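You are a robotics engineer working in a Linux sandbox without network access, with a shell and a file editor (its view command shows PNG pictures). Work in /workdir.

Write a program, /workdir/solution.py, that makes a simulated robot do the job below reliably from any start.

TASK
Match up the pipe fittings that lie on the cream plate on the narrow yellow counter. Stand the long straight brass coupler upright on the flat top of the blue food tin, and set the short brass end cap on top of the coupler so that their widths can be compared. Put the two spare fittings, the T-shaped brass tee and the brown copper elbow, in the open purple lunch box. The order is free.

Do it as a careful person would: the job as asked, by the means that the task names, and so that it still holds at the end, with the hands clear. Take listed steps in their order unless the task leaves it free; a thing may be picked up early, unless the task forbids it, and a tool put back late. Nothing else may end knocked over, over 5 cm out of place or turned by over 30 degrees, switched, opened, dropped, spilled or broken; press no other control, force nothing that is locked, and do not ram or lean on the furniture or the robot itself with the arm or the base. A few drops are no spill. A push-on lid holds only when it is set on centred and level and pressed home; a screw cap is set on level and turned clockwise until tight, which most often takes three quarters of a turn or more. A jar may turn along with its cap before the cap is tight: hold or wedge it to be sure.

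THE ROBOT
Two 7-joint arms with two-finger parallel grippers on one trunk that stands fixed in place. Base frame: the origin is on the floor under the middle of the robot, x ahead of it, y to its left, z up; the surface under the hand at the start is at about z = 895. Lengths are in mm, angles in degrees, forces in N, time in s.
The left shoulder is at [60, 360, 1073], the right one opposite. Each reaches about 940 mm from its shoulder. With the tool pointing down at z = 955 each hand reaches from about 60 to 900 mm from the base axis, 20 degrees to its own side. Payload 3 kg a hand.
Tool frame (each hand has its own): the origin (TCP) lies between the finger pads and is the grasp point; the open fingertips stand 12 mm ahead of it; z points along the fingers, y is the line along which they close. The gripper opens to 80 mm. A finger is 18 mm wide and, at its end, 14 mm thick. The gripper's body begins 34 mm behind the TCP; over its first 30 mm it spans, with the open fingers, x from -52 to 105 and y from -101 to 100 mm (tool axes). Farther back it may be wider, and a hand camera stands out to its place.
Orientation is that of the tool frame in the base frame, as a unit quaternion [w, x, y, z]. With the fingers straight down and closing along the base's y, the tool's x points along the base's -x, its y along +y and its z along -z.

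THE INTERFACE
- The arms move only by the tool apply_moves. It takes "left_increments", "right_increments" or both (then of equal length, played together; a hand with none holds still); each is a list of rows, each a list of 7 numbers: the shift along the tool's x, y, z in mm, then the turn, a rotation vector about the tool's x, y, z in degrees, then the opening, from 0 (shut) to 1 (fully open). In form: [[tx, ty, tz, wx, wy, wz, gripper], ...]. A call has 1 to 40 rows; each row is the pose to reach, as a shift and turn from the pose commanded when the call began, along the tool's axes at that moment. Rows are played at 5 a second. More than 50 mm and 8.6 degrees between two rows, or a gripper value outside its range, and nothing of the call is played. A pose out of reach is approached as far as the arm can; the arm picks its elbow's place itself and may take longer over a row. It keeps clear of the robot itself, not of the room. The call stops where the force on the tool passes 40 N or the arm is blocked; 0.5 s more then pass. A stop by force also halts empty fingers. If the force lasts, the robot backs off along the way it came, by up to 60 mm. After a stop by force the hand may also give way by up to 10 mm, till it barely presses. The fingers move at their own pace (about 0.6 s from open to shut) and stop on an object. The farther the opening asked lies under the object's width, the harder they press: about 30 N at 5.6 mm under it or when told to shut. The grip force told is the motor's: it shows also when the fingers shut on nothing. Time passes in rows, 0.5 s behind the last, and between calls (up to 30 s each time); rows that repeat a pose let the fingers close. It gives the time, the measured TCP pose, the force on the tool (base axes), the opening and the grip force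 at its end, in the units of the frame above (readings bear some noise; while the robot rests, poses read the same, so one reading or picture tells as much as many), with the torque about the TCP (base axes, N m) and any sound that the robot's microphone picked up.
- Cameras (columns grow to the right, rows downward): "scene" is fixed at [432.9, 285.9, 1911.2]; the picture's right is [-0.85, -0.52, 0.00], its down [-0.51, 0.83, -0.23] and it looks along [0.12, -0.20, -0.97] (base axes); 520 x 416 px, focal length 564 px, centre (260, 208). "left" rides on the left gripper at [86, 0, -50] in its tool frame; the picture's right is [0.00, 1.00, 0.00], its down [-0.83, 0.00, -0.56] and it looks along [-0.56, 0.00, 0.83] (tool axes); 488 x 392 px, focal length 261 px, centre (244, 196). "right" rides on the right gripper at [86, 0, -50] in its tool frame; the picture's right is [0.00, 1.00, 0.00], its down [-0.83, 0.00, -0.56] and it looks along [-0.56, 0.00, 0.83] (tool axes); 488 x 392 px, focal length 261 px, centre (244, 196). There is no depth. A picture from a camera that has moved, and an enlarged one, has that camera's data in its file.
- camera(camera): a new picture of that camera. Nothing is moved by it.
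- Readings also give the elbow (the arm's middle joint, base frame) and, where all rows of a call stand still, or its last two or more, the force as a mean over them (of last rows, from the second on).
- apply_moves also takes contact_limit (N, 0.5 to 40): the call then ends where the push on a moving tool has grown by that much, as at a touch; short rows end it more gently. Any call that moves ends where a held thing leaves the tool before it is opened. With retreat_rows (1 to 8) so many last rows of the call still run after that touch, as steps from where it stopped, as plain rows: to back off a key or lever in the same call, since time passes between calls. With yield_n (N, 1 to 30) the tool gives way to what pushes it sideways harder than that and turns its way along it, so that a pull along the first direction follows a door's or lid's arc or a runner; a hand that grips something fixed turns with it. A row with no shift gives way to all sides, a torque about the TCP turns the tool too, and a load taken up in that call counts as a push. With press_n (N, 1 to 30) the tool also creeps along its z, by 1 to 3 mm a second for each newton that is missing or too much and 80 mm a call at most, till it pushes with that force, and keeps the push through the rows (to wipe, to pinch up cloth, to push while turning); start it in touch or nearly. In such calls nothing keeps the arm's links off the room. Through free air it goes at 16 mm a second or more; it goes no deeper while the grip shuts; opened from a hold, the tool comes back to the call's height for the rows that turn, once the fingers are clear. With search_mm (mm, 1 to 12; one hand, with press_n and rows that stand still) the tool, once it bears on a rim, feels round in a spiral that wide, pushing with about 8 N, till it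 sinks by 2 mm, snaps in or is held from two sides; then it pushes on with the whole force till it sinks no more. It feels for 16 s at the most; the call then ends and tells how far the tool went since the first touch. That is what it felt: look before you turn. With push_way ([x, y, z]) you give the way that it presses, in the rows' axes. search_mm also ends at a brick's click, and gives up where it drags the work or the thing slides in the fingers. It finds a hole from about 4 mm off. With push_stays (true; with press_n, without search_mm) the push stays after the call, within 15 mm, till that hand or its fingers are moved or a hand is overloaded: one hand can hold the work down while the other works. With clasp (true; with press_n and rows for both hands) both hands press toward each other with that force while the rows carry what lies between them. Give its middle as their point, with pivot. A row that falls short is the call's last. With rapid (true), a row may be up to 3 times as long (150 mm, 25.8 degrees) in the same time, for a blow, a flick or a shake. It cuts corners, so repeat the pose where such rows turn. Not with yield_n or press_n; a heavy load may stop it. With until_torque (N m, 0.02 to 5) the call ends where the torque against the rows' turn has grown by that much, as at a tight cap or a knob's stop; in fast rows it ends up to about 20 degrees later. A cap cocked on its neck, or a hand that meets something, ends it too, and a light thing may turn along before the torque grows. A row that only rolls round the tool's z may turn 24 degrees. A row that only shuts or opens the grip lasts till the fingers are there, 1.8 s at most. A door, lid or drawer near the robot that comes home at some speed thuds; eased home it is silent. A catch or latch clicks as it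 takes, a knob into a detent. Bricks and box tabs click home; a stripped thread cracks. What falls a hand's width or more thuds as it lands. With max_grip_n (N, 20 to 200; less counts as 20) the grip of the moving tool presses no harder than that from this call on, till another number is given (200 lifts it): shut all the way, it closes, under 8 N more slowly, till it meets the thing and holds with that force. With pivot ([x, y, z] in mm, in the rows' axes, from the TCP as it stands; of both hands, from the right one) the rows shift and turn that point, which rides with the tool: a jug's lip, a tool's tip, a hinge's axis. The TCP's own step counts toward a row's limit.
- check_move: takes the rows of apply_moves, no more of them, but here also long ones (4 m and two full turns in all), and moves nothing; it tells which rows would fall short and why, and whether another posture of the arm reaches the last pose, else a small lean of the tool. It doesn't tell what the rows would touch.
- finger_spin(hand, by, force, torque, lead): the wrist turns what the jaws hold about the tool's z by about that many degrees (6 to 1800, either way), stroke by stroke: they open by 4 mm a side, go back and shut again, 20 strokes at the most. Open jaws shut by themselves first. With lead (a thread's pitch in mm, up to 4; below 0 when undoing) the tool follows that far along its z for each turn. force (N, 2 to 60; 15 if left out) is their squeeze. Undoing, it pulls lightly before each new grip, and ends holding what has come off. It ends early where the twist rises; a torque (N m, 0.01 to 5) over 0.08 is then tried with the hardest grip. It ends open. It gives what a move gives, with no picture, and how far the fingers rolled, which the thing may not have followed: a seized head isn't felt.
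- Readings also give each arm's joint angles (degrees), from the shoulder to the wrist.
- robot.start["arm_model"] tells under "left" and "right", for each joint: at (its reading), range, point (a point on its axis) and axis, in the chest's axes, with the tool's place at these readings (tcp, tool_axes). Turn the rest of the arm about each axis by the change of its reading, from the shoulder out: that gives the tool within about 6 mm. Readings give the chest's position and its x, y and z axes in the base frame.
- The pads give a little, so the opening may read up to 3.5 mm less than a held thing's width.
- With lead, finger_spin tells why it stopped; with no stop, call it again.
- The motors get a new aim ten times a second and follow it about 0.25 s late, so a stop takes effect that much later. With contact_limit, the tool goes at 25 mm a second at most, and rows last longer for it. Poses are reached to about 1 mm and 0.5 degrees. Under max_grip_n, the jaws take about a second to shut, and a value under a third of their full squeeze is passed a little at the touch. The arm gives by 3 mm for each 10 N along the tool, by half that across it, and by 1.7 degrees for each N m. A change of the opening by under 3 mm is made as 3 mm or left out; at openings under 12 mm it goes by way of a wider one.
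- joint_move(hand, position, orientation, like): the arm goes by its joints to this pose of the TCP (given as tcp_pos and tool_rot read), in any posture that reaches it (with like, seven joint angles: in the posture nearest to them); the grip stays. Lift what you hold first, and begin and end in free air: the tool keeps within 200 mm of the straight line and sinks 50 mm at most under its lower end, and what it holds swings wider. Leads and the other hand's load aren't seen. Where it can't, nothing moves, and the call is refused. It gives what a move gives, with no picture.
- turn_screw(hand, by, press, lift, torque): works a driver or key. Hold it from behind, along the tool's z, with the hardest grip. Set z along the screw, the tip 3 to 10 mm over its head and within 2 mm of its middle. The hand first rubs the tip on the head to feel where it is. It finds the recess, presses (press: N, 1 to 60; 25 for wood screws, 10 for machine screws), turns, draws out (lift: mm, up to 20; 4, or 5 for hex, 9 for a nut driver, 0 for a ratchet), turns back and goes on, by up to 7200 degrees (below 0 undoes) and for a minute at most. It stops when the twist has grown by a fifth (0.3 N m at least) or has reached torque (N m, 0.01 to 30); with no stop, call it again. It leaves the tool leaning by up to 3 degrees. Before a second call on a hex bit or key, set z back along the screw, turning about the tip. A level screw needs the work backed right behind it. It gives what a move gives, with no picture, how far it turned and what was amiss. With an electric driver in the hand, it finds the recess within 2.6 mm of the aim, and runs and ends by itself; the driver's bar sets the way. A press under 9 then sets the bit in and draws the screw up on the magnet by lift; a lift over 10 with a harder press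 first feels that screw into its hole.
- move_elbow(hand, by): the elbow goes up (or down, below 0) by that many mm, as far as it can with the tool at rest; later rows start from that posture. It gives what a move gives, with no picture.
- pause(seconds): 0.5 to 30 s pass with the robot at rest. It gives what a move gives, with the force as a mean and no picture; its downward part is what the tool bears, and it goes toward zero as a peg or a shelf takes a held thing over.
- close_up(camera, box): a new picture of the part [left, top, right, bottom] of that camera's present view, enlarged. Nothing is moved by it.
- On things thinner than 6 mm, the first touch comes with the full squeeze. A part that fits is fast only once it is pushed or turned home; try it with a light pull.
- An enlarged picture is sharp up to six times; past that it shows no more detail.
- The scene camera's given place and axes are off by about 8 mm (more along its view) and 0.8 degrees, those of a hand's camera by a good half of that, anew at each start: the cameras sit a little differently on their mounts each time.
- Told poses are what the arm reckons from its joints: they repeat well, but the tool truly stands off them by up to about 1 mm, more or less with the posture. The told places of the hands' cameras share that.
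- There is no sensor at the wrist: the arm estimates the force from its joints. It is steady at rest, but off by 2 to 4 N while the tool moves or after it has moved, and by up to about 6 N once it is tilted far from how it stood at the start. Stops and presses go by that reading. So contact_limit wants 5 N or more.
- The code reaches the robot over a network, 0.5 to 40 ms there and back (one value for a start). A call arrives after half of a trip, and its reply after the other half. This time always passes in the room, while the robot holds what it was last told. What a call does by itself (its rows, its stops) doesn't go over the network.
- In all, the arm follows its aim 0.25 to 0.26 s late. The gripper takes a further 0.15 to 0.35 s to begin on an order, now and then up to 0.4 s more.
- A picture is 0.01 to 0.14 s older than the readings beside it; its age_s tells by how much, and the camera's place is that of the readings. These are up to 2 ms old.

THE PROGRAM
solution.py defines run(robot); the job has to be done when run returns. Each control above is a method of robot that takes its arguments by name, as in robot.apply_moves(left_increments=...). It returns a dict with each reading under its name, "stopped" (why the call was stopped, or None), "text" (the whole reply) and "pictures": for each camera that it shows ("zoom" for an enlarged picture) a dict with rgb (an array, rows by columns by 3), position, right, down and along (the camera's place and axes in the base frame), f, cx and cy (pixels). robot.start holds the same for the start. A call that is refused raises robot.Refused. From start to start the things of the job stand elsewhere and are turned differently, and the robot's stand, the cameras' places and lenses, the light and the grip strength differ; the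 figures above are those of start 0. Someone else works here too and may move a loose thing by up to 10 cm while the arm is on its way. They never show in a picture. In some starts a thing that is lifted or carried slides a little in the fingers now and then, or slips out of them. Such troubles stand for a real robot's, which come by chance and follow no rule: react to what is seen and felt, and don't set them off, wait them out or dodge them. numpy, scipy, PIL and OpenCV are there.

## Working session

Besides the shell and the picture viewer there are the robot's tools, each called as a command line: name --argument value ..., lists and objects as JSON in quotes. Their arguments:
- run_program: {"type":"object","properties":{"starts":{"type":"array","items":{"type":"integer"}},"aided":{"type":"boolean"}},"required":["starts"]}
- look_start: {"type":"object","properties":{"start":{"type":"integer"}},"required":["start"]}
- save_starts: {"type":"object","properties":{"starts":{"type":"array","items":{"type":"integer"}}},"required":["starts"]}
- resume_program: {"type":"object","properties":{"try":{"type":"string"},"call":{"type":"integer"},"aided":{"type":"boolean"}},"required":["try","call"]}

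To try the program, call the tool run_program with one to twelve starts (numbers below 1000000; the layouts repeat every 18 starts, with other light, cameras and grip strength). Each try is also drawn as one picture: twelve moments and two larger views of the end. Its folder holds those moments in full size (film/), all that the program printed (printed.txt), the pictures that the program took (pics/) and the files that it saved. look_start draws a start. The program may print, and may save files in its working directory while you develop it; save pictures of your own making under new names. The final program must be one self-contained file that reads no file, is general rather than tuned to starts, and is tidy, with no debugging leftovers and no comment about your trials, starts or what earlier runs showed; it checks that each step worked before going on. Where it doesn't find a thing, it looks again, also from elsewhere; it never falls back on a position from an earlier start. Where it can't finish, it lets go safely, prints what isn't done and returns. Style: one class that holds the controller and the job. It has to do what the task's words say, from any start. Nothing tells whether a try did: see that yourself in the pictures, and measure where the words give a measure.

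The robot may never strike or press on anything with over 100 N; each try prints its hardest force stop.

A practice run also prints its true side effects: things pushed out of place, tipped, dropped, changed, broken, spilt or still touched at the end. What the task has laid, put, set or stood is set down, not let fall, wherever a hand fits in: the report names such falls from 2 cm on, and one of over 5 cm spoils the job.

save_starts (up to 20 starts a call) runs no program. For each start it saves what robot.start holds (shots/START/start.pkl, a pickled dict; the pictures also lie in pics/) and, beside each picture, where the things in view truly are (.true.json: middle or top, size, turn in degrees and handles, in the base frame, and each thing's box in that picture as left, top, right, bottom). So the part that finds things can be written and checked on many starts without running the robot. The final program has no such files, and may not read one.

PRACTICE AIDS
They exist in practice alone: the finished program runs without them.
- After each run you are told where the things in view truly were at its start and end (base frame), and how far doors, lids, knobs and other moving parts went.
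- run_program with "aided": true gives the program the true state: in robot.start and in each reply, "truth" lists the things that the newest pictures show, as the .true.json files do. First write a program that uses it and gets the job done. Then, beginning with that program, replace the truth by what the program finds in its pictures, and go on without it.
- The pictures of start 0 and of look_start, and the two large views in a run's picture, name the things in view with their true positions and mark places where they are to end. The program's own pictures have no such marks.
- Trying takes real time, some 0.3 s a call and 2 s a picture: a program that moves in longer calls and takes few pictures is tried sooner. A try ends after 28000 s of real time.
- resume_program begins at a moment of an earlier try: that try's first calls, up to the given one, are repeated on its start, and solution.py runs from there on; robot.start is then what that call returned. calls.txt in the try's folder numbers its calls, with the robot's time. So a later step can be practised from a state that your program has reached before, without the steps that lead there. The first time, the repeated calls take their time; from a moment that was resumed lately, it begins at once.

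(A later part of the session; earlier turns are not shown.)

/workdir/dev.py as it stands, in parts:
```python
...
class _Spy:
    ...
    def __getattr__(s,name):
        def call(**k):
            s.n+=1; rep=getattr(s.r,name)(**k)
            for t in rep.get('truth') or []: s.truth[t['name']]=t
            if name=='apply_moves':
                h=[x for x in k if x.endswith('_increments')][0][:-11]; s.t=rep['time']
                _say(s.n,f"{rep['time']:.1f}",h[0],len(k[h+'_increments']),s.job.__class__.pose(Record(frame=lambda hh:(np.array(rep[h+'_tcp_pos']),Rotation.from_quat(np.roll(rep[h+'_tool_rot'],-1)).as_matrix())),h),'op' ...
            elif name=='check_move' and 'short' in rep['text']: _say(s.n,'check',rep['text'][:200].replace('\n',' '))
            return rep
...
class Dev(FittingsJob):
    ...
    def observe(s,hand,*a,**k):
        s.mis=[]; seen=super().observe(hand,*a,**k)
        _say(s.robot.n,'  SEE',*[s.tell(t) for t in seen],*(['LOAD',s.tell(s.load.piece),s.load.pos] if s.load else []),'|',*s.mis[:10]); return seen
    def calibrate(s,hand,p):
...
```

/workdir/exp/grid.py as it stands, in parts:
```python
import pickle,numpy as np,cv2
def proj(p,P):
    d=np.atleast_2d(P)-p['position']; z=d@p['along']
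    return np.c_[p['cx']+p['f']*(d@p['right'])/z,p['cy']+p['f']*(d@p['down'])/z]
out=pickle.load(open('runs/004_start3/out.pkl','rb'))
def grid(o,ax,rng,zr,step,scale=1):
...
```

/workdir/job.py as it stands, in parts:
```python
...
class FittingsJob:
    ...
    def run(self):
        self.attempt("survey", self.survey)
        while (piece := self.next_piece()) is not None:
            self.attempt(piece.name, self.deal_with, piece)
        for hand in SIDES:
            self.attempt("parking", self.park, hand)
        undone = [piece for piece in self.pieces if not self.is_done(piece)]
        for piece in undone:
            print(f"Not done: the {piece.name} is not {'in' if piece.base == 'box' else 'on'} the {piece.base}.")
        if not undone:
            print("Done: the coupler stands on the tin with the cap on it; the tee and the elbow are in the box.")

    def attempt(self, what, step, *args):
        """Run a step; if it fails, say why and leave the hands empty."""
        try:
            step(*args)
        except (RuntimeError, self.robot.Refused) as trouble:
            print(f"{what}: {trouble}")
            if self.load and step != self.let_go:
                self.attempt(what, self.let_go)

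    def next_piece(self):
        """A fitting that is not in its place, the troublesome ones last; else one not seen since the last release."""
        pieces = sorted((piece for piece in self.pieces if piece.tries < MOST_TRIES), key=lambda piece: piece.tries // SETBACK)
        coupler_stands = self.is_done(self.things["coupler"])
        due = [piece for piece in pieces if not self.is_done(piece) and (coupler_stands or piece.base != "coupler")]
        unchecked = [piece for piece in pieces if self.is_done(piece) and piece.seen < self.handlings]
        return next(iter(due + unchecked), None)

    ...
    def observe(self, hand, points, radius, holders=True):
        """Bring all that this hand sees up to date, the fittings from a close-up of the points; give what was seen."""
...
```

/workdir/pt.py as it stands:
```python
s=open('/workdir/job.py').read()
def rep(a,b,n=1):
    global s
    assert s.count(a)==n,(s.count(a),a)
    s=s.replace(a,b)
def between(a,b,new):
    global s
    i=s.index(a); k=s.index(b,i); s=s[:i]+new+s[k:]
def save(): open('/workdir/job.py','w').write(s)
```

```bash
cd /workdir; cat > p1.py <<'E'
from pt import *
rep('''        while (piece := self.next_piece()) is not None:
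            self.attempt(piece.name, self.deal_with, piece)
''','''        while not self.load and (piece := self.next_piece()) is not None:
            self.attempt(piece.name, self.deal_with, piece)
            for _ in range(3):
                if self.load:
                    self.attempt(piece.name, self.let_go)
''')
rep('''        """Run a step; if it fails, say why and leave the hands empty."""''','''        """Run a step; if it fails, say why."""''')
rep('''            if self.load and step != self.let_go:
                self.attempt(what, self.let_go)
''','')
save()
s=open('dev.py').read()
s=s.replace('''            for t in rep.get('truth') or []''','''            if name in ('camera','close_up'): s.pics+=1
            for t in rep.get('truth') or []''').replace("s.n=0;","s.n=0; s.pics=0;")
s=s.replace('''        s.mis=[]; seen=super().observe(hand,*a,**k)
''','''        import pickle
        st=pickle.dumps({x:v for x,v in vars(s).items() if x in('reading','load','handlings','back','ends','opening','cameras','pieces','holders','plate','tin','box','things')}|{'reading':{x:v for x,v in s.reading.items() if x not in('pictures','truth')}}); n0=s.robot.pics
        s.mis=[]; seen=super().observe(hand,*a,**k)
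        with open('states.pkl','ab') as f: pickle.dump(dict(state=st,hand=hand,a=a,k=k,pic=n0,call=s.robot.n,truth=dict(s.robot.truth),seen=[t.name for t in seen]),f)
''')
open('dev.py','w').write(s)
E
python3 p1.py; cat job.py dev.py > solution.py; python3 -c "import solution"
```

```text
(no output)
```

run_program --starts '[30,31,32,33,34,35,36,37,38,39,40,41]' --aided true

```text
start 30: the program ran to its end; ended at 179 s after 225 calls; force stops 0; side effects: none; picture: runs/012_start30/film.png
truly, at the start (base frame, mm): pipe coupler middle [715.0, 40.0, 921.0], turned 0.0 degrees; food tin middle [679.0, -237.0, 945.0], turned 144.0 degrees; pipe cap middle [635.0, 40.0, 909.0], turned 2.0 degrees; pipe tee middle [648.0, -28.0, 911.0], turned 0.0 degrees; lunch box middle [720.0, 277.0, 919.0], turned -5.0 degrees; pipe elbow middle [711.0, -30.0, 909.0], turned 0.0 degrees; left hutch door middle [826.0, 147.0, 1199.0], slid to 0.0 (shut 0.0, open 500.0); right hutch door middle [815.0, -418.0, 1199.0], slid to 0.0 (shut 0.0, open 500.0); shelf cloth middle [851.0, -124.0, 1506.0], its own corners [[786.0, -185.0, 1438.0], [957.0, -191.0, 1521.0], [964.0, -70.0, 1521.0], [790.0, -66.0, 1443.0]], 80% lying open; enamel plate middle [674.0, 0.0, 907.0], turned 0.0 degrees
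truly, at the end (base frame, mm): pipe coupler middle [680.0, -237.0, 1016.0], turned -30.0 degrees; food tin middle [679.0, -237.0, 945.0], turned 144.0 degrees; pipe cap middle [679.0, -236.0, 1046.0], turned 30.0 degrees; pipe tee middle [718.0, 249.0, 910.0], turned 5.0 degrees; lunch box middle [720.0, 277.0, 919.0], turned -5.0 degrees; pipe elbow middle [723.0, 301.0, 908.0], turned -120.0 degrees; right hutch door middle [815.0, -418.0, 1199.0], slid to 0.0 (shut 0.0, open 500.0); left hutch door middle [826.0, 147.0, 1199.0], slid to 0.0 (shut 0.0, open 500.0); water carboy middle [674.0, -615.0, 1110.0], turned -75.0 degrees; dish paste tub middle [755.0, 512.0, 968.0], turned -70.0 degrees
truly, parts that move: left hutch door slides from 0 (shut) to 500 (open) mm: 0 at the start, 0 to 0 on the way, 0 at the end; right hutch door slides from 0 (shut) to 500 (open) mm: 0 at the start, 0 to 0 on the way, 0 at the end; counter drawer slides from 0 (shut) to 312 (open) mm: 45 at the start, 45 to 45 on the way, 45 at the end
Done: the coupler stands on the tin with the cap on it; the tee and the elbow are in the box.
calls 225 time 179.2

start 31: the program ran to its end; ended at 181 s after 230 calls; force stops 0; side effects: none; picture: runs/012_start31/film.png
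truly, at the start (base frame, mm): pipe coupler middle [765.0, 40.0, 921.0], turned 0.0 degrees; food tin middle [704.0, -223.0, 945.0], turned -109.0 degrees; pipe cap middle [685.0, 40.0, 909.0], turned 2.0 degrees; pipe tee middle [698.0, -28.0, 911.0], turned 0.0 degrees; lunch box middle [685.0, 261.0, 920.0], turned -31.0 degrees; pipe elbow middle [761.0, -30.0, 909.0], turned 0.0 degrees; left hutch door middle [876.0, 147.0, 1199.0], slid to 0.0 (shut 0.0, open 500.0); enamel plate middle [724.0, 0.0, 907.0], turned 0.0 degrees
truly, at the end (base frame, mm): pipe coupler middle [705.0, -223.0, 1016.0], turned -30.0 degrees; food tin middle [704.0, -223.0, 945.0], turned -109.0 degrees; pipe cap middle [704.0, -223.0, 1046.0], turned 30.0 degrees; pipe tee middle [672.0, 239.0, 911.0], turned -1.0 degrees; lunch box middle [686.0, 261.0, 920.0], turned -31.0 degrees; pipe elbow middle [696.0, 280.0, 908.0], turned -14.0 degrees; right hutch door middle [865.0, -418.0, 1199.0], slid to 0.0 (shut 0.0, open 500.0); water carboy middle [724.0, -615.0, 1110.0], turned -75.0 degrees; left hutch door middle [876.0, 147.0, 1199.0], slid to 0.0 (shut 0.0, open 500.0); dish paste tub middle [805.0, 512.0, 968.0], turned -70.0 degrees
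truly, parts that move: left hutch door slides from 0 (shut) to 500 (open) mm: 0 at the start, 0 to 0 on the way, 0 at the end; right hutch door slides from 0 (shut) to 500 (open) mm: 0 at the start, 0 to 0 on the way, 0 at the end; counter drawer slides from 0 (shut) to 312 (open) mm: 45 at the start, 45 to 45 on the way, 45 at the end
Done: the coupler stands on the tin with the cap on it; the tee and the elbow are in the box.
calls 230 time 180.6

start 32: the program ran to its end; ended at 175 s after 228 calls; force stops 0; side effects: none; picture: runs/012_start32/film.png
truly, at the start (base frame, mm): pipe coupler middle [665.0, -10.0, 921.0], turned 0.0 degrees; food tin middle [627.0, -331.0, 945.0], turned -37.0 degrees; pipe cap middle [585.0, -10.0, 909.0], turned 2.0 degrees; pipe tee middle [598.0, -78.0, 911.0], turned 0.0 degrees; lunch box middle [586.0, 236.0, 919.0], turned -3.0 degrees; pipe elbow middle [661.0, -80.0, 909.0], turned 0.0 degrees; left hutch door middle [776.0, 97.0, 1199.0], slid to 0.0 (shut 0.0, open 500.0); right hutch door middle [765.0, -468.0, 1199.0], slid to 0.0 (shut 0.0, open 500.0); enamel plate middle [624.0, -50.0, 907.0], turned 0.0 degrees; shelf cloth middle [801.0, -174.0, 1506.0], its own corners [[736.0, -235.0, 1438.0], [907.0, -241.0, 1521.0], [914.0, -120.0, 1521.0], [740.0, -116.0, 1443.0]], 80% lying open; dish paste tub middle [705.0, 462.0, 968.0], turned -70.0 degrees; rolled apron middle [856.0, -186.0, 1546.0], turned 3.0 degrees
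truly, at the end (base frame, mm): pipe coupler middle [628.0, -330.0, 1016.0], turned 30.0 degrees; food tin middle [627.0, -331.0, 945.0], turned -37.0 degrees; pipe cap middle [628.0, -330.0, 1046.0], turned 30.0 degrees; pipe tee middle [585.0, 214.0, 910.0], turned -1.0 degrees; lunch box middle [586.0, 236.0, 919.0], turned -3.0 degrees; pipe elbow middle [588.0, 255.0, 908.0], turned 135.0 degrees; right hutch door middle [765.0, -468.0, 1199.0], slid to 0.0 (shut 0.0, open 500.0); dish paste tub middle [705.0, 462.0, 968.0], turned -70.0 degrees; left hutch door middle [776.0, 97.0, 1199.0], slid to 0.0 (shut 0.0, open 500.0); dish soap bottle middle [785.0, 488.0, 1026.0], turned 0.0 degrees; water carboy middle [624.0, -665.0, 1110.0], turned -75.0 degrees; enamel plate middle [624.0, -50.0, 907.0], turned 0.0 degrees
truly, parts that move: left hutch door slides from 0 (shut) to 500 (open) mm: 0 at the start, 0 to 0 on the way, 0 at the end; right hutch door slides from 0 (shut) to 500 (open) mm: 0 at the start, 0 to 0 on the way, 0 at the end; counter drawer slides from 0 (shut) to 312 (open) mm: 45 at the start, 45 to 45 on the way, 45 at the end
Done: the coupler stands on the tin with the cap on it; the tee and the elbow are in the box.
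calls 228 time 174.6

start 33: the program ran to its end; ended at 175 s after 225 calls; force stops 0; side effects: none; picture: runs/012_start33/film.png
truly, at the start (base frame, mm): pipe coupler middle [765.0, 90.0, 921.0], turned 0.0 degrees; food tin middle [735.0, -171.0, 945.0], turned 4.0 degrees; pipe cap middle [685.0, 90.0, 909.0], turned 2.0 degrees; pipe tee middle [698.0, 22.0, 911.0], turned 0.0 degrees; lunch box middle [716.0, 288.0, 919.0], turned 56.0 degrees; pipe elbow middle [761.0, 20.0, 909.0], turned 0.0 degrees; left hutch door middle [876.0, 197.0, 1199.0], slid to 0.0 (shut 0.0, open 500.0); right hutch door middle [865.0, -368.0, 1199.0], slid to 0.0 (shut 0.0, open 500.0); enamel plate middle [724.0, 50.0, 907.0], turned 0.0 degrees; dish paste tub middle [805.0, 562.0, 968.0], turned -70.0 degrees
truly, at the end (base frame, mm): pipe coupler middle [737.0, -171.0, 1016.0], turned -32.0 degrees; food tin middle [735.0, -171.0, 945.0], turned 4.0 degrees; pipe cap middle [736.0, -171.0, 1046.0], turned 30.0 degrees; pipe tee middle [739.0, 272.0, 910.0], turned 15.0 degrees; lunch box middle [716.0, 288.0, 919.0], turned 56.0 degrees; pipe elbow middle [690.0, 306.0, 908.0], turned 15.0 degrees; water carboy middle [724.0, -565.0, 1110.0], turned -75.0 degrees; right hutch door middle [865.0, -368.0, 1199.0], slid to 0.0 (shut 0.0, open 500.0); left hutch door middle [876.0, 197.0, 1199.0], slid to 0.0 (shut 0.0, open 500.0)
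truly, parts that move: left hutch door slides from 0 (shut) to 500 (open) mm: 0 at the start, 0 to 0 on the way, 0 at the end; right hutch door slides from 0 (shut) to 500 (open) mm: 0 at the start, 0 to 0 on the way, 0 at the end; counter drawer slides from 0 (shut) to 312 (open) mm: 45 at the start, 45 to 45 on the way, 45 at the end
Done: the coupler stands on the tin with the cap on it; the tee and the elbow are in the box.
calls 225 time 175.4

start 34: the program ran to its end; ended at 199 s after 244 calls; force stops 0; side effects: none; picture: runs/012_start34/film.png
truly, at the start (base frame, mm): pipe coupler middle [765.0, 40.0, 921.0], turned 0.0 degrees; food tin middle [696.0, -324.0, 945.0], turned 1.0 degrees; pipe cap middle [685.0, 40.0, 909.0], turned 2.0 degrees; pipe tee middle [698.0, -28.0, 911.0], turned 0.0 degrees; lunch box middle [667.0, 246.0, 920.0], turned 8.0 degrees; pipe elbow middle [761.0, -30.0, 909.0], turned 0.0 degrees; left hutch door middle [876.0, 147.0, 1199.0], slid to 0.0 (shut 0.0, open 500.0); right hutch door middle [865.0, -418.0, 1199.0], slid to 0.0 (shut 0.0, open 500.0); enamel plate middle [724.0, 0.0, 907.0], turned 0.0 degrees; dish paste tub middle [805.0, 512.0, 968.0], turned -70.0 degrees; dish soap bottle middle [885.0, 538.0, 1026.0], turned 0.0 degrees; water carboy middle [724.0, -615.0, 1110.0], turned -75.0 degrees
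truly, at the end (base frame, mm): pipe coupler middle [697.0, -324.0, 1016.0], turned -30.0 degrees; food tin middle [696.0, -324.0, 945.0], turned 1.0 degrees; pipe cap middle [696.0, -325.0, 1046.0], turned 29.0 degrees; pipe tee middle [671.0, 223.0, 910.0], turned 0.0 degrees; lunch box middle [667.0, 246.0, 920.0], turned 8.0 degrees; pipe elbow middle [666.0, 267.0, 909.0], turned 150.0 degrees; right hutch door middle [865.0, -418.0, 1199.0], slid to 0.0 (shut 0.0, open 500.0); water carboy middle [724.0, -615.0, 1110.0], turned -75.0 degrees; left hutch door middle [876.0, 147.0, 1199.0], slid to 0.0 (shut 0.0, open 500.0); dish paste tub middle [805.0, 512.0, 968.0], turned -70.0 degrees
truly, parts that move: left hutch door slides from 0 (shut) to 500 (open) mm: 0 at the start, 0 to 0 on the way, 0 at the end; right hutch door slides from 0 (shut) to 500 (open) mm: 0 at the start, 0 to 0 on the way, 0 at the end; counter drawer slides from 0 (shut) to 312 (open) mm: 45 at the start, 45 to 45 on the way, 45 at the end
Done: the coupler stands on the tin with the cap on it; the tee and the elbow are in the box.
calls 244 time 198.7

start 35: the program ran to its end; ended at 169 s after 225 calls; force stops 0; side effects: none; picture: runs/012_start35/film.png
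truly, at the start (base frame, mm): pipe coupler middle [715.0, 90.0, 921.0], turned 0.0 degrees; food tin middle [608.0, -214.0, 945.0], turned 20.0 degrees; pipe cap middle [635.0, 90.0, 909.0], turned 2.0 degrees; pipe tee middle [648.0, 22.0, 911.0], turned 0.0 degrees; lunch box middle [670.0, 281.0, 919.0], turned 168.0 degrees; pipe elbow middle [711.0, 20.0, 909.0], turned 0.0 degrees; left hutch door middle [826.0, 197.0, 1199.0], slid to 0.0 (shut 0.0, open 500.0); right hutch door middle [815.0, -368.0, 1199.0], slid to 0.0 (shut 0.0, open 500.0); enamel plate middle [674.0, 50.0, 907.0], turned 0.0 degrees; water carboy middle [674.0, -565.0, 1110.0], turned -75.0 degrees; shelf cloth middle [851.0, -74.0, 1506.0], its own corners [[786.0, -135.0, 1438.0], [957.0, -141.0, 1521.0], [964.0, -20.0, 1521.0], [790.0, -16.0, 1443.0]], 80% lying open; dish paste tub middle [755.0, 562.0, 968.0], turned -70.0 degrees
truly, at the end (base frame, mm): pipe coupler middle [609.0, -213.0, 1016.0], turned -30.0 degrees; food tin middle [608.0, -214.0, 945.0], turned 20.0 degrees; pipe cap middle [608.0, -213.0, 1046.0], turned 30.0 degrees; pipe tee middle [674.0, 304.0, 910.0], turned -1.0 degrees; lunch box middle [670.0, 281.0, 919.0], turned 168.0 degrees; pipe elbow middle [664.0, 252.0, 908.0], turned -15.0 degrees; right hutch door middle [815.0, -368.0, 1199.0], slid to 0.0 (shut 0.0, open 500.0); water carboy middle [674.0, -565.0, 1110.0], turned -75.0 degrees; left hutch door middle [826.0, 197.0, 1199.0], slid to 0.0 (shut 0.0, open 500.0); enamel plate middle [674.0, 50.0, 907.0], turned 0.0 degrees
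truly, parts that move: left hutch door slides from 0 (shut) to 500 (open) mm: 0 at the start, 0 to 0 on the way, 0 at the end; right hutch door slides from 0 (shut) to 500 (open) mm: 0 at the start, 0 to 0 on the way, 0 at the end; counter drawer slides from 0 (shut) to 312 (open) mm: 45 at the start, 45 to 45 on the way, 45 at the end
Done: the coupler stands on the tin with the cap on it; the tee and the elbow are in the box.
calls 225 time 169.2

start 36: the program ran to its end; ended at 180 s after 233 calls; force stops 0; side effects: none; picture: runs/012_start36/film.png
truly, at the start (base frame, mm): pipe coupler middle [715.0, 90.0, 921.0], turned 0.0 degrees; food tin middle [642.0, -164.0, 945.0], turned 24.0 degrees; pipe cap middle [635.0, 90.0, 909.0], turned 2.0 degrees; pipe tee middle [648.0, 22.0, 911.0], turned 0.0 degrees; lunch box middle [636.0, 416.0, 920.0], turned 93.0 degrees; pipe elbow middle [711.0, 20.0, 909.0], turned 0.0 degrees; left hutch door middle [826.0, 197.0, 1199.0], slid to 0.0 (shut 0.0, open 500.0); dish paste tub middle [755.0, 562.0, 968.0], turned -70.0 degrees; enamel plate middle [674.0, 50.0, 907.0], turned 0.0 degrees; right hutch door middle [815.0, -368.0, 1199.0], slid to 0.0 (shut 0.0, open 500.0); dish soap bottle middle [835.0, 588.0, 1026.0], turned 0.0 degrees
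truly, at the end (base frame, mm): pipe coupler middle [642.0, -164.0, 1016.0], turned -30.0 degrees; food tin middle [642.0, -164.0, 945.0], turned 24.0 degrees; pipe cap middle [641.0, -164.0, 1046.0], turned 31.0 degrees; pipe tee middle [604.0, 415.0, 911.0], turned 45.0 degrees; lunch box middle [636.0, 416.0, 920.0], turned 93.0 degrees; pipe elbow middle [661.0, 417.0, 908.0], turned 1.0 degrees; right hutch door middle [815.0, -368.0, 1199.0], slid to 0.0 (shut 0.0, open 500.0); water carboy middle [674.0, -565.0, 1110.0], turned -75.0 degrees; left hutch door middle [826.0, 197.0, 1199.0], slid to 0.0 (shut 0.0, open 500.0); enamel plate middle [675.0, 50.0, 907.0], turned 0.0 degrees; dish paste tub middle [755.0, 562.0, 968.0], turned -70.0 degrees
truly, parts that move: left hutch door slides from 0 (shut) to 500 (open) mm: 0 at the start, 0 to 0 on the way, 0 at the end; right hutch door slides from 0 (shut) to 500 (open) mm: 0 at the start, 0 to 0 on the way, 0 at the end; counter drawer slides from 0 (shut) to 312 (open) mm: 45 at the start, 45 to 45 on the way, 45 at the end
Done: the coupler stands on the tin with the cap on it; the tee and the elbow are in the box.
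calls 233 time 179.8

start 37: the program ran to its end; ended at 175 s after 230 calls; force stops 0; side effects: none; picture: runs/012_start37/film.png
truly, at the start (base frame, mm): pipe coupler middle [715.0, -10.0, 921.0], turned 0.0 degrees; food tin middle [736.0, -274.0, 945.0], turned 135.0 degrees; pipe cap middle [635.0, -10.0, 909.0], turned 2.0 degrees; pipe tee middle [648.0, -78.0, 911.0], turned 0.0 degrees; lunch box middle [682.0, 259.0, 919.0], turned -20.0 degrees; pipe elbow middle [711.0, -80.0, 909.0], turned 0.0 degrees; left hutch door middle [826.0, 97.0, 1199.0], slid to 0.0 (shut 0.0, open 500.0); right hutch door middle [815.0, -468.0, 1199.0], slid to 0.0 (shut 0.0, open 500.0); dish paste tub middle [755.0, 462.0, 968.0], turned -70.0 degrees; dish soap bottle middle [835.0, 488.0, 1026.0], turned 0.0 degrees; shelf cloth middle [851.0, -174.0, 1506.0], its own corners [[786.0, -235.0, 1438.0], [957.0, -241.0, 1521.0], [964.0, -120.0, 1521.0], [790.0, -116.0, 1443.0]], 80% lying open; enamel plate middle [674.0, -50.0, 907.0], turned 0.0 degrees
truly, at the end (base frame, mm): pipe coupler middle [737.0, -274.0, 1016.0], turned 30.0 degrees; food tin middle [736.0, -274.0, 945.0], turned 135.0 degrees; pipe cap middle [735.0, -274.0, 1046.0], turned 30.0 degrees; pipe tee middle [674.0, 237.0, 910.0], turned 0.0 degrees; lunch box middle [682.0, 259.0, 919.0], turned -19.0 degrees; pipe elbow middle [692.0, 286.0, 908.0], turned 30.0 degrees; right hutch door middle [815.0, -468.0, 1199.0], slid to 0.0 (shut 0.0, open 500.0); dish paste tub middle [755.0, 462.0, 968.0], turned -70.0 degrees; left hutch door middle [826.0, 97.0, 1199.0], slid to 0.0 (shut 0.0, open 500.0); water carboy middle [674.0, -665.0, 1110.0], turned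 -75.0 degrees; enamel plate middle [674.0, -50.0, 907.0], turned 0.0 degrees; dish soap bottle middle [835.0, 488.0, 1026.0], turned 0.0 degrees
truly, parts that move: left hutch door slides from 0 (shut) to 500 (open) mm: 0 at the start, 0 to 0 on the way, 0 at the end; right hutch door slides from 0 (shut) to 500 (open) mm: 0 at the start, 0 to 0 on the way, 0 at the end; counter drawer slides from 0 (shut) to 312 (open) mm: 45 at the start, 45 to 45 on the way, 45 at the end
Done: the coupler stands on the tin with the cap on it; the tee and the elbow are in the box.
calls 230 time 175.1

start 38: the program ran to its end; ended at 195 s after 238 calls; force stops 0; side effects: none; picture: runs/012_start38/film.png
truly, at the start (base frame, mm): pipe coupler middle [715.0, -10.0, 921.0], turned 0.0 degrees; food tin middle [635.0, -362.0, 945.0], turned -2.0 degrees; pipe cap middle [635.0, -10.0, 909.0], turned 2.0 degrees; pipe tee middle [648.0, -78.0, 911.0], turned 0.0 degrees; lunch box middle [689.0, 287.0, 919.0], turned -85.0 degrees; pipe elbow middle [711.0, -80.0, 909.0], turned 0.0 degrees; left hutch door middle [826.0, 97.0, 1199.0], slid to 0.0 (shut 0.0, open 500.0); dish paste tub middle [755.0, 462.0, 968.0], turned -70.0 degrees; dish soap bottle middle [835.0, 488.0, 1026.0], turned 0.0 degrees; right hutch door middle [815.0, -468.0, 1199.0], slid to 0.0 (shut 0.0, open 500.0); shelf cloth middle [851.0, -174.0, 1506.0], its own corners [[786.0, -235.0, 1438.0], [957.0, -241.0, 1521.0], [964.0, -120.0, 1521.0], [790.0, -116.0, 1443.0]], 80% lying open; enamel plate middle [674.0, -50.0, 907.0], turned 0.0 degrees
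truly, at the end (base frame, mm): pipe coupler middle [636.0, -362.0, 1016.0], turned -30.0 degrees; food tin middle [635.0, -362.0, 945.0], turned -2.0 degrees; pipe cap middle [635.0, -362.0, 1046.0], turned -90.0 degrees; pipe tee middle [665.0, 285.0, 910.0], turned -45.0 degrees; lunch box middle [689.0, 287.0, 919.0], turned -85.0 degrees; pipe elbow middle [713.0, 289.0, 908.0], turned 90.0 degrees; right hutch door middle [815.0, -468.0, 1199.0], slid to 0.0 (shut 0.0, open 500.0); dish paste tub middle [755.0, 462.0, 968.0], turned -70.0 degrees; left hutch door middle [826.0, 97.0, 1199.0], slid to 0.0 (shut 0.0, open 500.0); water carboy middle [674.0, -665.0, 1110.0], turned -75.0 degrees; enamel plate middle [675.0, -51.0, 907.0], turned 0.0 degrees; dish soap bottle middle [835.0, 488.0, 1026.0], turned 0.0 degrees
truly, parts that move: left hutch door slides from 0 (shut) to 500 (open) mm: 0 at the start, 0 to 0 on the way, 0 at the end; right hutch door slides from 0 (shut) to 500 (open) mm: 0 at the start, 0 to 0 on the way, 0 at the end; counter drawer slides from 0 (shut) to 312 (open) mm: 45 at the start, 45 to 45 on the way, 45 at the end
Done: the coupler stands on the tin with the cap on it; the tee and the elbow are in the box.
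calls 238 time 194.5

start 39: the program ran to its end; ended at 317 s after 423 calls; force stops 0; side effects: none; picture: runs/012_start39/film.png
truly, at the start (base frame, mm): pipe coupler middle [765.0, -10.0, 921.0], turned 0.0 degrees; food tin middle [739.0, -266.0, 945.0], turned 13.0 degrees; pipe cap middle [685.0, -10.0, 909.0], turned 2.0 degrees; pipe tee middle [698.0, -78.0, 911.0], turned 0.0 degrees; lunch box middle [690.0, 222.0, 919.0], turned -17.0 degrees; pipe elbow middle [761.0, -80.0, 909.0], turned 0.0 degrees; left hutch door middle [876.0, 97.0, 1199.0], slid to 0.0 (shut 0.0, open 500.0); dish paste tub middle [805.0, 462.0, 968.0], turned -70.0 degrees; enamel plate middle [724.0, -50.0, 907.0], turned 0.0 degrees; dish soap bottle middle [885.0, 488.0, 1026.0], turned 0.0 degrees; counter drawer middle [794.0, 153.0, 751.0], slid to 45.0 (shut 0.0, open 312.0); right hutch door middle [865.0, -468.0, 1199.0], slid to 0.0 (shut 0.0, open 500.0)
truly, at the end (base frame, mm): pipe coupler middle [740.0, -266.0, 1016.0], turned 30.0 degrees; food tin middle [739.0, -266.0, 945.0], turned 13.0 degrees; pipe cap middle [739.0, -265.0, 1046.0], turned 30.0 degrees; pipe tee middle [685.0, 207.0, 910.0], turned 0.0 degrees; lunch box middle [690.0, 222.0, 919.0], turned -17.0 degrees; pipe elbow middle [698.0, 249.0, 908.0], turned 120.0 degrees; right hutch door middle [865.0, -468.0, 1199.0], slid to 0.0 (shut 0.0, open 500.0); dish paste tub middle [805.0, 462.0, 968.0], turned -70.0 degrees; left hutch door middle [876.0, 97.0, 1199.0], slid to 0.0 (shut 0.0, open 500.0)
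truly, parts that move: left hutch door slides from 0 (shut) to 500 (open) mm: 0 at the start, 0 to 0 on the way, 0 at the end; counter drawer slides from 0 (shut) to 312 (open) mm: 45 at the start, 45 to 45 on the way, 45 at the end; right hutch door slides from 0 (shut) to 500 (open) mm: 0 at the start, 0 to 0 on the way, 0 at the end
elbow: no way to set it down
elbow: no way to set it down
elbow: no way to set it down
elbow: no way to set it down
elbow: no way to set it down
Done: the coupler stands on the tin with the cap on it; the tee and the elbow are in the box.
calls 423 time 316.6

start 40: the program ran to its end; ended at 177 s after 235 calls; force stops 0; side effects: none; picture: runs/012_start40/film.png
truly, at the start (base frame, mm): pipe coupler middle [715.0, -10.0, 921.0], turned 0.0 degrees; food tin middle [663.0, -381.0, 945.0], turned 123.0 degrees; pipe cap middle [635.0, -10.0, 909.0], turned 2.0 degrees; pipe tee middle [648.0, -78.0, 911.0], turned 0.0 degrees; lunch box middle [658.0, 279.0, 919.0], turned -37.0 degrees; pipe elbow middle [711.0, -80.0, 909.0], turned 0.0 degrees; left hutch door middle [826.0, 97.0, 1199.0], slid to 0.0 (shut 0.0, open 500.0); right hutch door middle [815.0, -468.0, 1199.0], slid to 0.0 (shut 0.0, open 500.0); enamel plate middle [674.0, -50.0, 907.0], turned 0.0 degrees; shelf cloth middle [851.0, -174.0, 1506.0], its own corners [[786.0, -235.0, 1438.0], [957.0, -241.0, 1521.0], [964.0, -120.0, 1521.0], [790.0, -116.0, 1443.0]], 80% lying open; water carboy middle [674.0, -665.0, 1110.0], turned -75.0 degrees
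truly, at the end (base frame, mm): pipe coupler middle [664.0, -381.0, 1016.0], turned -30.0 degrees; food tin middle [663.0, -381.0, 945.0], turned 124.0 degrees; pipe cap middle [662.0, -381.0, 1046.0], turned -30.0 degrees; pipe tee middle [643.0, 261.0, 910.0], turned 0.0 degrees; lunch box middle [658.0, 279.0, 919.0], turned -37.0 degrees; pipe elbow middle [675.0, 302.0, 908.0], turned 15.0 degrees; right hutch door middle [815.0, -468.0, 1199.0], slid to 0.0 (shut 0.0, open 500.0); dish paste tub middle [755.0, 462.0, 968.0], turned -70.0 degrees; left hutch door middle [826.0, 97.0, 1199.0], slid to 0.0 (shut 0.0, open 500.0); water carboy middle [674.0, -665.0, 1110.0], turned -75.0 degrees; enamel plate middle [674.0, -50.0, 907.0], turned 0.0 degrees; dish soap bottle middle [835.0, 488.0, 1026.0], turned 0.0 degrees
truly, parts that move: left hutch door slides from 0 (shut) to 500 (open) mm: 0 at the start, 0 to 0 on the way, 0 at the end; right hutch door slides from 0 (shut) to 500 (open) mm: 0 at the start, 0 to 0 on the way, 0 at the end; counter drawer slides from 0 (shut) to 312 (open) mm: 45 at the start, 45 to 45 on the way, 45 at the end
Done: the coupler stands on the tin with the cap on it; the tee and the elbow are in the box.
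calls 235 time 176.6

start 41: the program ran to its end; ended at 173 s after 230 calls; force stops 0; side effects: none; picture: runs/012_start41/film.png
truly, at the start (base frame, mm): pipe coupler middle [715.0, -10.0, 921.0], turned 0.0 degrees; food tin middle [601.0, -301.0, 945.0], turned 52.0 degrees; pipe cap middle [635.0, -10.0, 909.0], turned 2.0 degrees; pipe tee middle [648.0, -78.0, 911.0], turned 0.0 degrees; lunch box middle [657.0, 253.0, 919.0], turned 151.0 degrees; pipe elbow middle [711.0, -80.0, 909.0], turned 0.0 degrees; left hutch door middle [826.0, 97.0, 1199.0], slid to 0.0 (shut 0.0, open 500.0); right hutch door middle [815.0, -468.0, 1199.0], slid to 0.0 (shut 0.0, open 500.0); enamel plate middle [674.0, -50.0, 907.0], turned 0.0 degrees; dish paste tub middle [755.0, 462.0, 968.0], turned -70.0 degrees
truly, at the end (base frame, mm): pipe coupler middle [601.0, -301.0, 1016.0], turned -30.0 degrees; food tin middle [601.0, -301.0, 945.0], turned 52.0 degrees; pipe cap middle [600.0, -301.0, 1046.0], turned 30.0 degrees; pipe tee middle [645.0, 233.0, 910.0], turned 0.0 degrees; lunch box middle [657.0, 253.0, 919.0], turned 151.0 degrees; pipe elbow middle [673.0, 281.0, 908.0], turned -74.0 degrees; right hutch door middle [815.0, -468.0, 1199.0], slid to 0.0 (shut 0.0, open 500.0); dish paste tub middle [755.0, 462.0, 968.0], turned -70.0 degrees; left hutch door middle [826.0, 97.0, 1199.0], slid to 0.0 (shut 0.0, open 500.0); water carboy middle [674.0, -665.0, 1110.0], turned -75.0 degrees; enamel plate middle [674.0, -50.0, 907.0], turned 0.0 degrees; dish soap bottle middle [835.0, 488.0, 1026.0], turned 0.0 degrees
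truly, parts that move: left hutch door slides from 0 (shut) to 500 (open) mm: 0 at the start, 0 to 0 on the way, 0 at the end; right hutch door slides from 0 (shut) to 500 (open) mm: 0 at the start, 0 to 0 on the way, 0 at the end; counter drawer slides from 0 (shut) to 312 (open) mm: 45 at the start, 45 to 45 on the way, 45 at the end
Done: the coupler stands on the tin with the cap on it; the tee and the elbow are in the box.
calls 230 time 172.9
```

```bash
cd /workdir; python3 ev.py 012 12; sed -n '/WAY elbow left None/,$p' runs/012_start39/log.txt | cut -c1-230 | head -48
```

```text
012_start30 cour capr> capr teel> teel elbl> elbl
012_start31 cour capr> capr teel> teel elbl> elbl
012_start32 cour capr> capr teel> teel elbl> elbl
012_start33 cour capr> capr teel> teel elbl> elbl
     slide elbow [0.4 0.2 2.6] @206
012_start34 cour capr> capr teel> teel elbl> elbl
     slide elbow [ 0.5 -0.5  3.4] @227
012_start35 cour capr> capr teel> teel elbl> elbl
012_start36 cour capr> capr teel> teel elbl> elbl
     err box [-5.8 -0.9] @209
012_start37 cour capr> capr teel> teel elbl> elbl
012_start38 cour capr> capr teel> teel elbl> elbl
012_start39 cour capr> capr teel> teel elbl> elbl elbl elbl elbl elbl elbl
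     FAIL elbow no way to set it down
     FAIL elbow no way to set it down
     FAIL elbow no way to set it down
     FAIL elbow no way to set it down
     FAIL elbow no way to set it down
012_start40 cour capr> capr teel> teel elbl> elbl
012_start41 cour capr> capr teel> teel elbl> elbl
WAY elbow left None 0.2s
195 136.4 l 17 [713.2 -34.5 950.9 -89.8   0.2] op 42.2 0.1 F [1.3, 0.2, 1.1]   
196 137.1 l 1 [713.4 -32.5 949.2 -89.7   0.2] op 42.2 0.1 F [0.5, -0.7, -0.1]   
197   SEE elbow[713.7 -23.8 908.2]t1e[ 0.7  1.2 -0.8] | elb0.13
198 137.9 l 1 [713.4 -33.6 944.8 -89.7  -0.4] op 42.2 0.0 F [1.5, 0.8, -0.2]   
199 139.8 l 7 [713.9 -32.7 914.2 -89.7   0.2] op 42.2 0.1 F [1.0, 0.8, 1.2] 8  
200   SEE elbow[713.6 -23.9 909. ]t2e[0.6 1.1 0. ] | elb0.10
201 141.4 l 1 [713.8 -32.8 914.  -90.2   0.2] op 31.4 43.1 F [0.9, 0.1, 1.6]   
202 142.3 l 2 [713.9 -32.6 934.2 -90.2   0.2] op 31.4 42.8 F [0.6, 1.3, -0.1]   
203   SEE LOAD elbow[714.1 -23.8 929. ]t3e[0.1 0.2 0. ] [8.8 0.2 5.1] | elb0.10 elb0.10
204 143.3 l 2 [713.8 -32.4 983.6 -90.2  -0. ] op 31.4 43.2 F [1.6, 0.4, -0.8]   
205 147.2 l 17 [667.8 222.4 993.8   0.2  12. ] op 31.4 42.8 F [1.8, 0.6, -0.2]   
207   SEE box[692.9 222.5 899. ]e[2.9 0.5] tee[686.5 207.1 908.8]t1e[ 1.5  0.1 -1.2] LOAD elbow[659.9 221.8 987.8]t8e[-0.1 -0.2  0.8]T12 [ 8.9 -0.6  4.2] | elb0.09 elb0.10 tee0.10
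209 148.6 l 3 [707.4 247.2 993.6  14.7   3.7] op 31.4 43.0 F [2.1, 1.1, 1.1]   
211   SEE box[689.7 220.6 899. ]e[-0.3 -1.4] tee[684.8 207.4 909.9]t0e[-0.2  0.4 -0.1] LOAD elbow[698.7 244.7 988.9]t2e[-1.3 -0.3  0.9]T3 [ 9.3 -0.2  4.1] | elb0.13 elb0.15 tee0.06
213 149.9 l 3 [704.3 248.9 992.9  30.    5.6] op 31.4 43.1 F [1.3, 0.8, -1.2]   
215   SEE box[689.6 219.6 899. ]e[-0.4 -2.4] LOAD elbow[696.8 244.  988.1]t0e[-1.2 -1.   1.1]T5 [ 9.3 -0.5  3.9] | elb0.12 elb0.13 teeinf
FAIL elbow no way to set it down
STEP elbow
217 152.8 l 10 [735.8 370.9 962.2  75.    5.9] op 31.4 43.1 F [1.4, 0.6, -0.9]   
218 153.7 l 2 [736.3 371.2 915.2  75.    5.9] op 31.4 42.7 F [2.6, 0.1, -0.5]   
219   SEE LOAD elbow[734.5 362.1 910.1]t2e[ 0.5 -0.9  1.1]T6 [ 9.7 -0.6  4.1] | elb0.08 elb0.09
221 154.6 l 1 [736.5 371.6 915.   75.    4. ] op 31.4 42.9 F [1.4, 0.8, -0.8]   
222 156.2 l 8 [736.6 371.7 910.9  75.    4. ] op 31.4 42.9 F [1.1, 1.2, 0.6] 6 stopped in row 6 (left hand): the force on the tool changed by as much as was asked; the commanded pose now li 
223 157.4 l 1 [736.6 371.7 910.8  75.    4. ] op 42.5 0.0 F [1.0, 1.0, 0.4]   
224 158.5 l 3 [736.5 372.  945.1  75.    4. ] op 42.5 0.1 F [1.1, 1.7, -1.5]   
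STEP elbow
225 159.2 l 1 [736.4 372.2 977.   75.    4. ] op 42.5 0.1 F [1.1, 1.8, -0.7]   
226 162.6 l 14 [710.6 319.9 984.5   0.1  11.7] op 42.5 0.0 F [0.5, 2.3, -1.0]   
228   SEE box[689.6 221.5 899. ]e[-0.4 -0.5] elbow[735.1 363.  903.1]t1e[ 1.1 -0.  -0.9] | elb0.04
WAY elbow left None 0.1s
233 166.3 l 14 [737.  371.3 977.4  75.4   6. ] op 42.5 0.1 F [1.0, 0.3, -0.7]   
234 167.2 l 2 [737.2 372.1 945.5  74.7   6.1] op 42.5 0.1 F [0.8, 3.0, -0.5]   
235   SEE elbow[735.  362.7 903.7]t1e[ 1.  -0.3 -0.3] | elb0.09
236 168.1 l 1 [737.7 371.5 940.5  74.7   6.1] op 42.5 0.0 F [2.1, -0.3, 1.1]   
237 170.0 l 7 [737.8 371.1 910.4  74.7   6.1] op 42.5 0.1 F [1.6, 0.2, 0.5] 8  
238   SEE elbow[734.9 362.  904.1]t1e[ 0.9 -1.   0.1] | elb0.06
239 171.7 l 1 [737.8 371.2 910.4  74.7   6.1] op 31.4 43.2 F [1.5, 0.2, 0.6]   
240 172.6 l 2 [737.6 371.2 930.3  74.7   6.1] op 31.4 43.0 F [1.6, 0.9, -1.1]   
241   SEE LOAD elbow[735.6 361.9 924.3]t1e[ 0.6 -0.1  0.3] [10.1 -0.6  5. ] | elb0.04 elb0.05
242 173.6 l 2 [737.1 371.1 984.7  74.7   6.1] op 31.4 42.7 F [1.5, 1.1, -0.6]   
243 176.5 l 12 [664.6 221.9 994.7   0.1  12.1] op 31.4 42.6 F [1.7, 1.7, -1.9]   
245   SEE box[692.6 222.8 899. ]e[2.6 0.8] tee[686.3 207.5 908.8]t1e[ 1.3  0.5 -1.2] LOAD elbow[655.7 221.6 987.7]t4e[-0.3  0.6 -0.3]T6 [10.2 -0.3  5. ] | elb0.07 elb0.08 tee0.10
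247 177.9 l 3 [707.4 248.1 994.3  14.5   8.2] op 31.4 43.6 F [1.2, -0.2, 0.8]   
249   SEE box[688.9 219.3 899. ]e[-1.1 -2.7] tee[685.  207.6 909.8]t0e[ 0.   0.6 -0.2] LOAD elbow[698.5 245.7 988. ]t3e[-0.5 -0.3  1. ]T2 [10.1 -0.1  4.9] | elb0.16 elb0.16 tee0.11
FAIL elbow no way to set it down
STEP elbow
251 180.8 l 10 [739.2 370.6 964.9  74.7  10.7] op 31.4 43.7 F [1.0, 1.2, 1.2]   
```

```bash
cd /workdir; cat exp/plan.py exp/offline.py; cat exp/lying.py
```

```text
from offline import *
def world(px,py,tin,box):
    j=J.FittingsJob(Fake(pickle.load(open('/workdir/shots/0/start.pkl','rb'))))
    j.park=lambda h:None
    j.plate.pos=np.array([px,py,900.]); j.back=px+106; j.tin.pos=np.array([px+tin[0],py+tin[1],995.]); j.box.pos=np.array([px+box[0],py+box[1],899.]); j.box.yaw=box[2]
    for n,o in (('coupler',(41,40,21)),('cap',(-39,40,8.2)),('tee',(-26,-28,11)),('elbow',(37,-30,9))):
        p=j.things[n]; p.pos=np.array([px,py,900.])+o; p.rot=np.eye(3)
    return j
def sim(j):
  for p in j.pieces:
    h='left' if p.base=='box' else 'right'
    for k in range(3):
        t0=time.time(); d=j.plan_grasp(h,p,j.goal(p)); 
        hh,st=j.choose_way(h,p); t1=time.time()-t0
        print(p.name,'direct',d and (np.r_[d.pose[:3]-p.pos,d.pose[3:]],d.opening,round(d.cost,1)),'stop',st and (hh,st.places[0]-p.pos,np.degrees(np.arctan2(*(st.rot@p.rot.T)[1::-1,0])).round()),round(t1,1))
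        if not st: break
        p.rot=st.rot; p.pos=st.places[0]+j.rest_height(p,st.rot)*J.Z; p.shifted=True
    g=j.goal(p); gr=j.plan_grasp(h,p,g); ax=J.tool_axes(gr.pose)
    r=j.release_options(h,J.Record(piece=p,width=gr.opening-11,pos=(p.pos-gr.pose[:3])@ax,rot=ax.T@p.rot),g,j.relief(without=p))[0]
    a2=J.tool_axes(r.pose); p.pos=r.pose[:3]+a2@ax.T@(p.pos-gr.pose[:3]); p.rot=a2@ax.T@p.rot
    print('    release',r.pose,round(r.cost,1),j.is_done(p))
if __name__=='__main__':
    sim(world(674,50,(-32,-214),(-38,366,93))); print(); sim(world(724,-50,(69,-171),(30,230,-17)))
import sys,pickle,time,numpy as np,cv2
sys.path.insert(0,'/workdir')
import job as J
from scipy.spatial.transform import Rotation as Rot
np.set_printoptions(suppress=True,precision=1,linewidth=200)
N={'coupler':'pipe coupler','cap':'pipe cap','tee':'pipe tee','elbow':'pipe elbow','tin':'food tin','box':'lunch box','plate':'enamel plate'}
class Fake:
    class Refused(Exception): pass
    def __init__(s,start): s.start=start
    def camera(s,camera): return {'pictures':{camera:s.pic}}
    def close_up(s,camera,box): return {'pictures':{'zoom':s.pic}}
    def check_move(s,**k): return {'text':'ok'}
def load(j,o):
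    j.robot.pic=o['pic']; h=o['cam']; p,R=o['pose']; q=Rot.from_matrix(R).as_quat()
    j.reading=dict(j.reading); j.reading[h+'_tcp_pos']=p; j.reading[h+'_tool_rot']=[q[3],*q[:3]]; j.reading[h+'_opening']=o['op']
    return j.look(h)
def err(t,T):
    c=np.array(T[N[t.name]]['centre']); e=t.pos-c
    if t.name in('tin','plate'): return np.r_[e[:2],0]
    if t.name=='box': return np.r_[e[:2],(t.yaw-T[N[t.name]]['yaw']+90)%180-90]
    per=60 if t.name in('cap','coupler') else 360
    yaw=np.degrees(np.arctan2(t.rot[1,0],t.rot[0,0]))
    return np.r_[e,(yaw-T[N[t.name]]['yaw']+per/2)%per-per/2,np.degrees(np.arccos(np.clip(t.rot[2,2],-1,1)))-T[N[t.name]]['tilt']]
if __name__=='__main__':
  S={}; tm={}; miss={}
  for s in map(int,sys.argv[1:]):
    out=pickle.load(open(f'/workdir/runs/006_start{s}/out.pkl','rb')); j=J.FittingsJob(Fake(pickle.load(open(f'/workdir/shots/{s}/start.pkl','rb'))))
    cal=set(); mis=[]
    m0=j.fit
    def mf(*a,**k):
        r=m0(*a,**k); mis.append((a[1].name,round(float(r.misfit),2))); return r
    j.fit=mf
    for k,o in enumerate(out[:-1]):
        T=o['truth']; h=o['cam']; tag=o['tag']; mis.clear()
        if tag in('fl','fr'): continue
        v=load(j,o)
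        if h not in cal:
            if j.calibrate(h): cal.add(h)
            else: print(s,'nocal')
            v=load(j,o)
        held=o['held'] if tag!='left' else None
        if held and not j.load:
            pc=[p for p in j.pieces if N[p.name]==held][0]; p,R=o['pose']
            if pc.pos is None or np.linalg.norm(pc.pos-T[held]['centre'])>6: pc.pos=np.array(T[held]['centre']); pc.rot=J.turn(J.Z,T[held]['yaw'])
            j.load=J.Record(hand=h,piece=pc,pos=(pc.pos-p)@R,rot=R.T@pc.rot); hs=j.possible_holds()
            if not hs: print(s,k,'no holds',o['op'])
            else: j.load.pos,j.load.rot=hs[0]
        if j.load and not held:
            pc=j.load.piece; j.load=None; pc.pos=pc.pos*0+np.array(T[N[pc.name]]['centre'])+[1.5,-1,1]
        if j.load: j.follow_load()
        t0=time.time()
        if tag in('survey','overfull'):
            seen=j.find_holders(v); j.back=T['enamel plate']['centre'][0]+106
        else:
            j.mark_metal(v); seen=[]
            if j.load:
                j.find_load(v); e=err(j.load.piece,T); b=min(m for n,m in mis); S.setdefault((j.load.piece.name,'held '+tag),[]).append(np.r_[e,min(b,9)*100])
                mis.clear()
            seen=j.find_pieces(v)
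            for p in j.pieces:
                if p not in seen and p.pos is not None and not(j.load and j.load.piece is p) and j.shown(v,np.vstack(j.solids(p)))>.9: miss.setdefault((p.name,tag),[]).append(f'{s}:{[m for n,m in mis if n==p.name][:1]}')
        tm.setdefault(tag,[]).append(time.time()-t0)
        for t in seen:
            e=err(t,T); m=[m for n,m in mis if n==t.name]
            S.setdefault((t.name,tag),[]).append(np.r_[e,min(m)*100] if m else e)
            if np.abs(e[:3]).max()>5: print(s,k,tag,t.name,'ERR',e,m[:4])
  for k in sorted(S):
    a=np.array(S[k]); print(k,len(a),'mean',a.mean(0),'max',np.abs(a).max(0))
  for k in miss: print('missed',k,*miss[k])
  print({k:round(float(np.mean(v)),2) for k,v in tm.items()})
from plan import *
import multiprocessing as mp, json, glob, re
LAY=[(674,50,(-32,-214),(-38,366,93)),(674,-50,(62,-224),(8,309,-20)),(724,-50,(15,-216),(-34,272,-17)),(624,50,(69,-253),(9,336,-178)),(624,0,(9,-226),(-20,245,154)),(674,0,(-84,-171),(24,281,173)),(674,-50,(-11,-331),(-16,329,-37)),(674,0,(16,-324),(-25,218,-77))]
def case(k):
    rng=np.random.default_rng(k); L=LAY[k%len(LAY)]; j=world(*L); j.ends={1:L[1]+480,-1:530-L[1]}
    name=sys.argv[1]; p=j.things[name]
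    if name!='coupler':
        c=j.things['coupler']; c.pos=j.tin.pos+[0,0,21]
    if name in('tee','elbow'): j.things['cap'].pos=j.tin.pos+[0,0,50.2]
    up=p.rests[rng.integers(len(p.rests))] if len(sys.argv)>3 else p.rests[1]
    p.rot=J.turn(J.Z,rng.uniform(0,360))@J.align(up,J.Z); p.pos=None
    h=j.relief(without=p).near
    while True:
        y=L[1]+(rng.uniform(-330,120) if p.base!='box' else rng.uniform(-100,330)); x=L[0]+rng.uniform(-90,90)
        if rng.random()<.4: x,y=L[0]+rng.uniform(-50,50),L[1]+rng.uniform(-50,50)
        z=float(j.ground(x,y)); p.pos=np.array([x,y,z+j.rest_height(p,p.rot)])
        if z<901 and j.gap(h,np.vstack(j.solids(p)))>-.5 and j.box_margin(x,y)<0: break
    start=p.pos-[L[0],L[1],0]; hand='left' if p.base=='box' else 'right'; steps=[]; t0=time.time()
    for n in range(5):
        try: hh,st=j.choose_way(hand,p)
        except RuntimeError as e:
            can=[bool(j.grasp_options(q,p,j.relief(without=p,adding=p))) for q in J.SIDES]
            return k,False,f'{L[0]} {start[:2].round()} ax{p.rot[:,2].round(1)} grasp{can} {steps}',time.time()-t0
        g=j.plan_grasp(hh,p,st or j.goal(p)); steps.append(f'{hh[0]}{g.pose[3]:.0f}/{g.pose[4]:.0f}')
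        if not st: return k,True,f'{steps}',time.time()-t0
        p.rot=st.rot; p.pos=st.places[0]+j.rest_height(p,st.rot)*J.Z; p.shifted=True
    return k,False,f'loop {steps}',time.time()-t0
if __name__=='__main__':
    cv2.setNumThreads(1)
    with mp.Pool(2) as P: R=P.map(case,range(int(sys.argv[2])))
    print(sum(r[1] for r in R),'of',len(R),'max time',round(max(r[3] for r in R)))
    print(*[r[2] for r in R if r[1]][:12])
    for r in R:
        if not r[1]: print(r[0],r[2])
```

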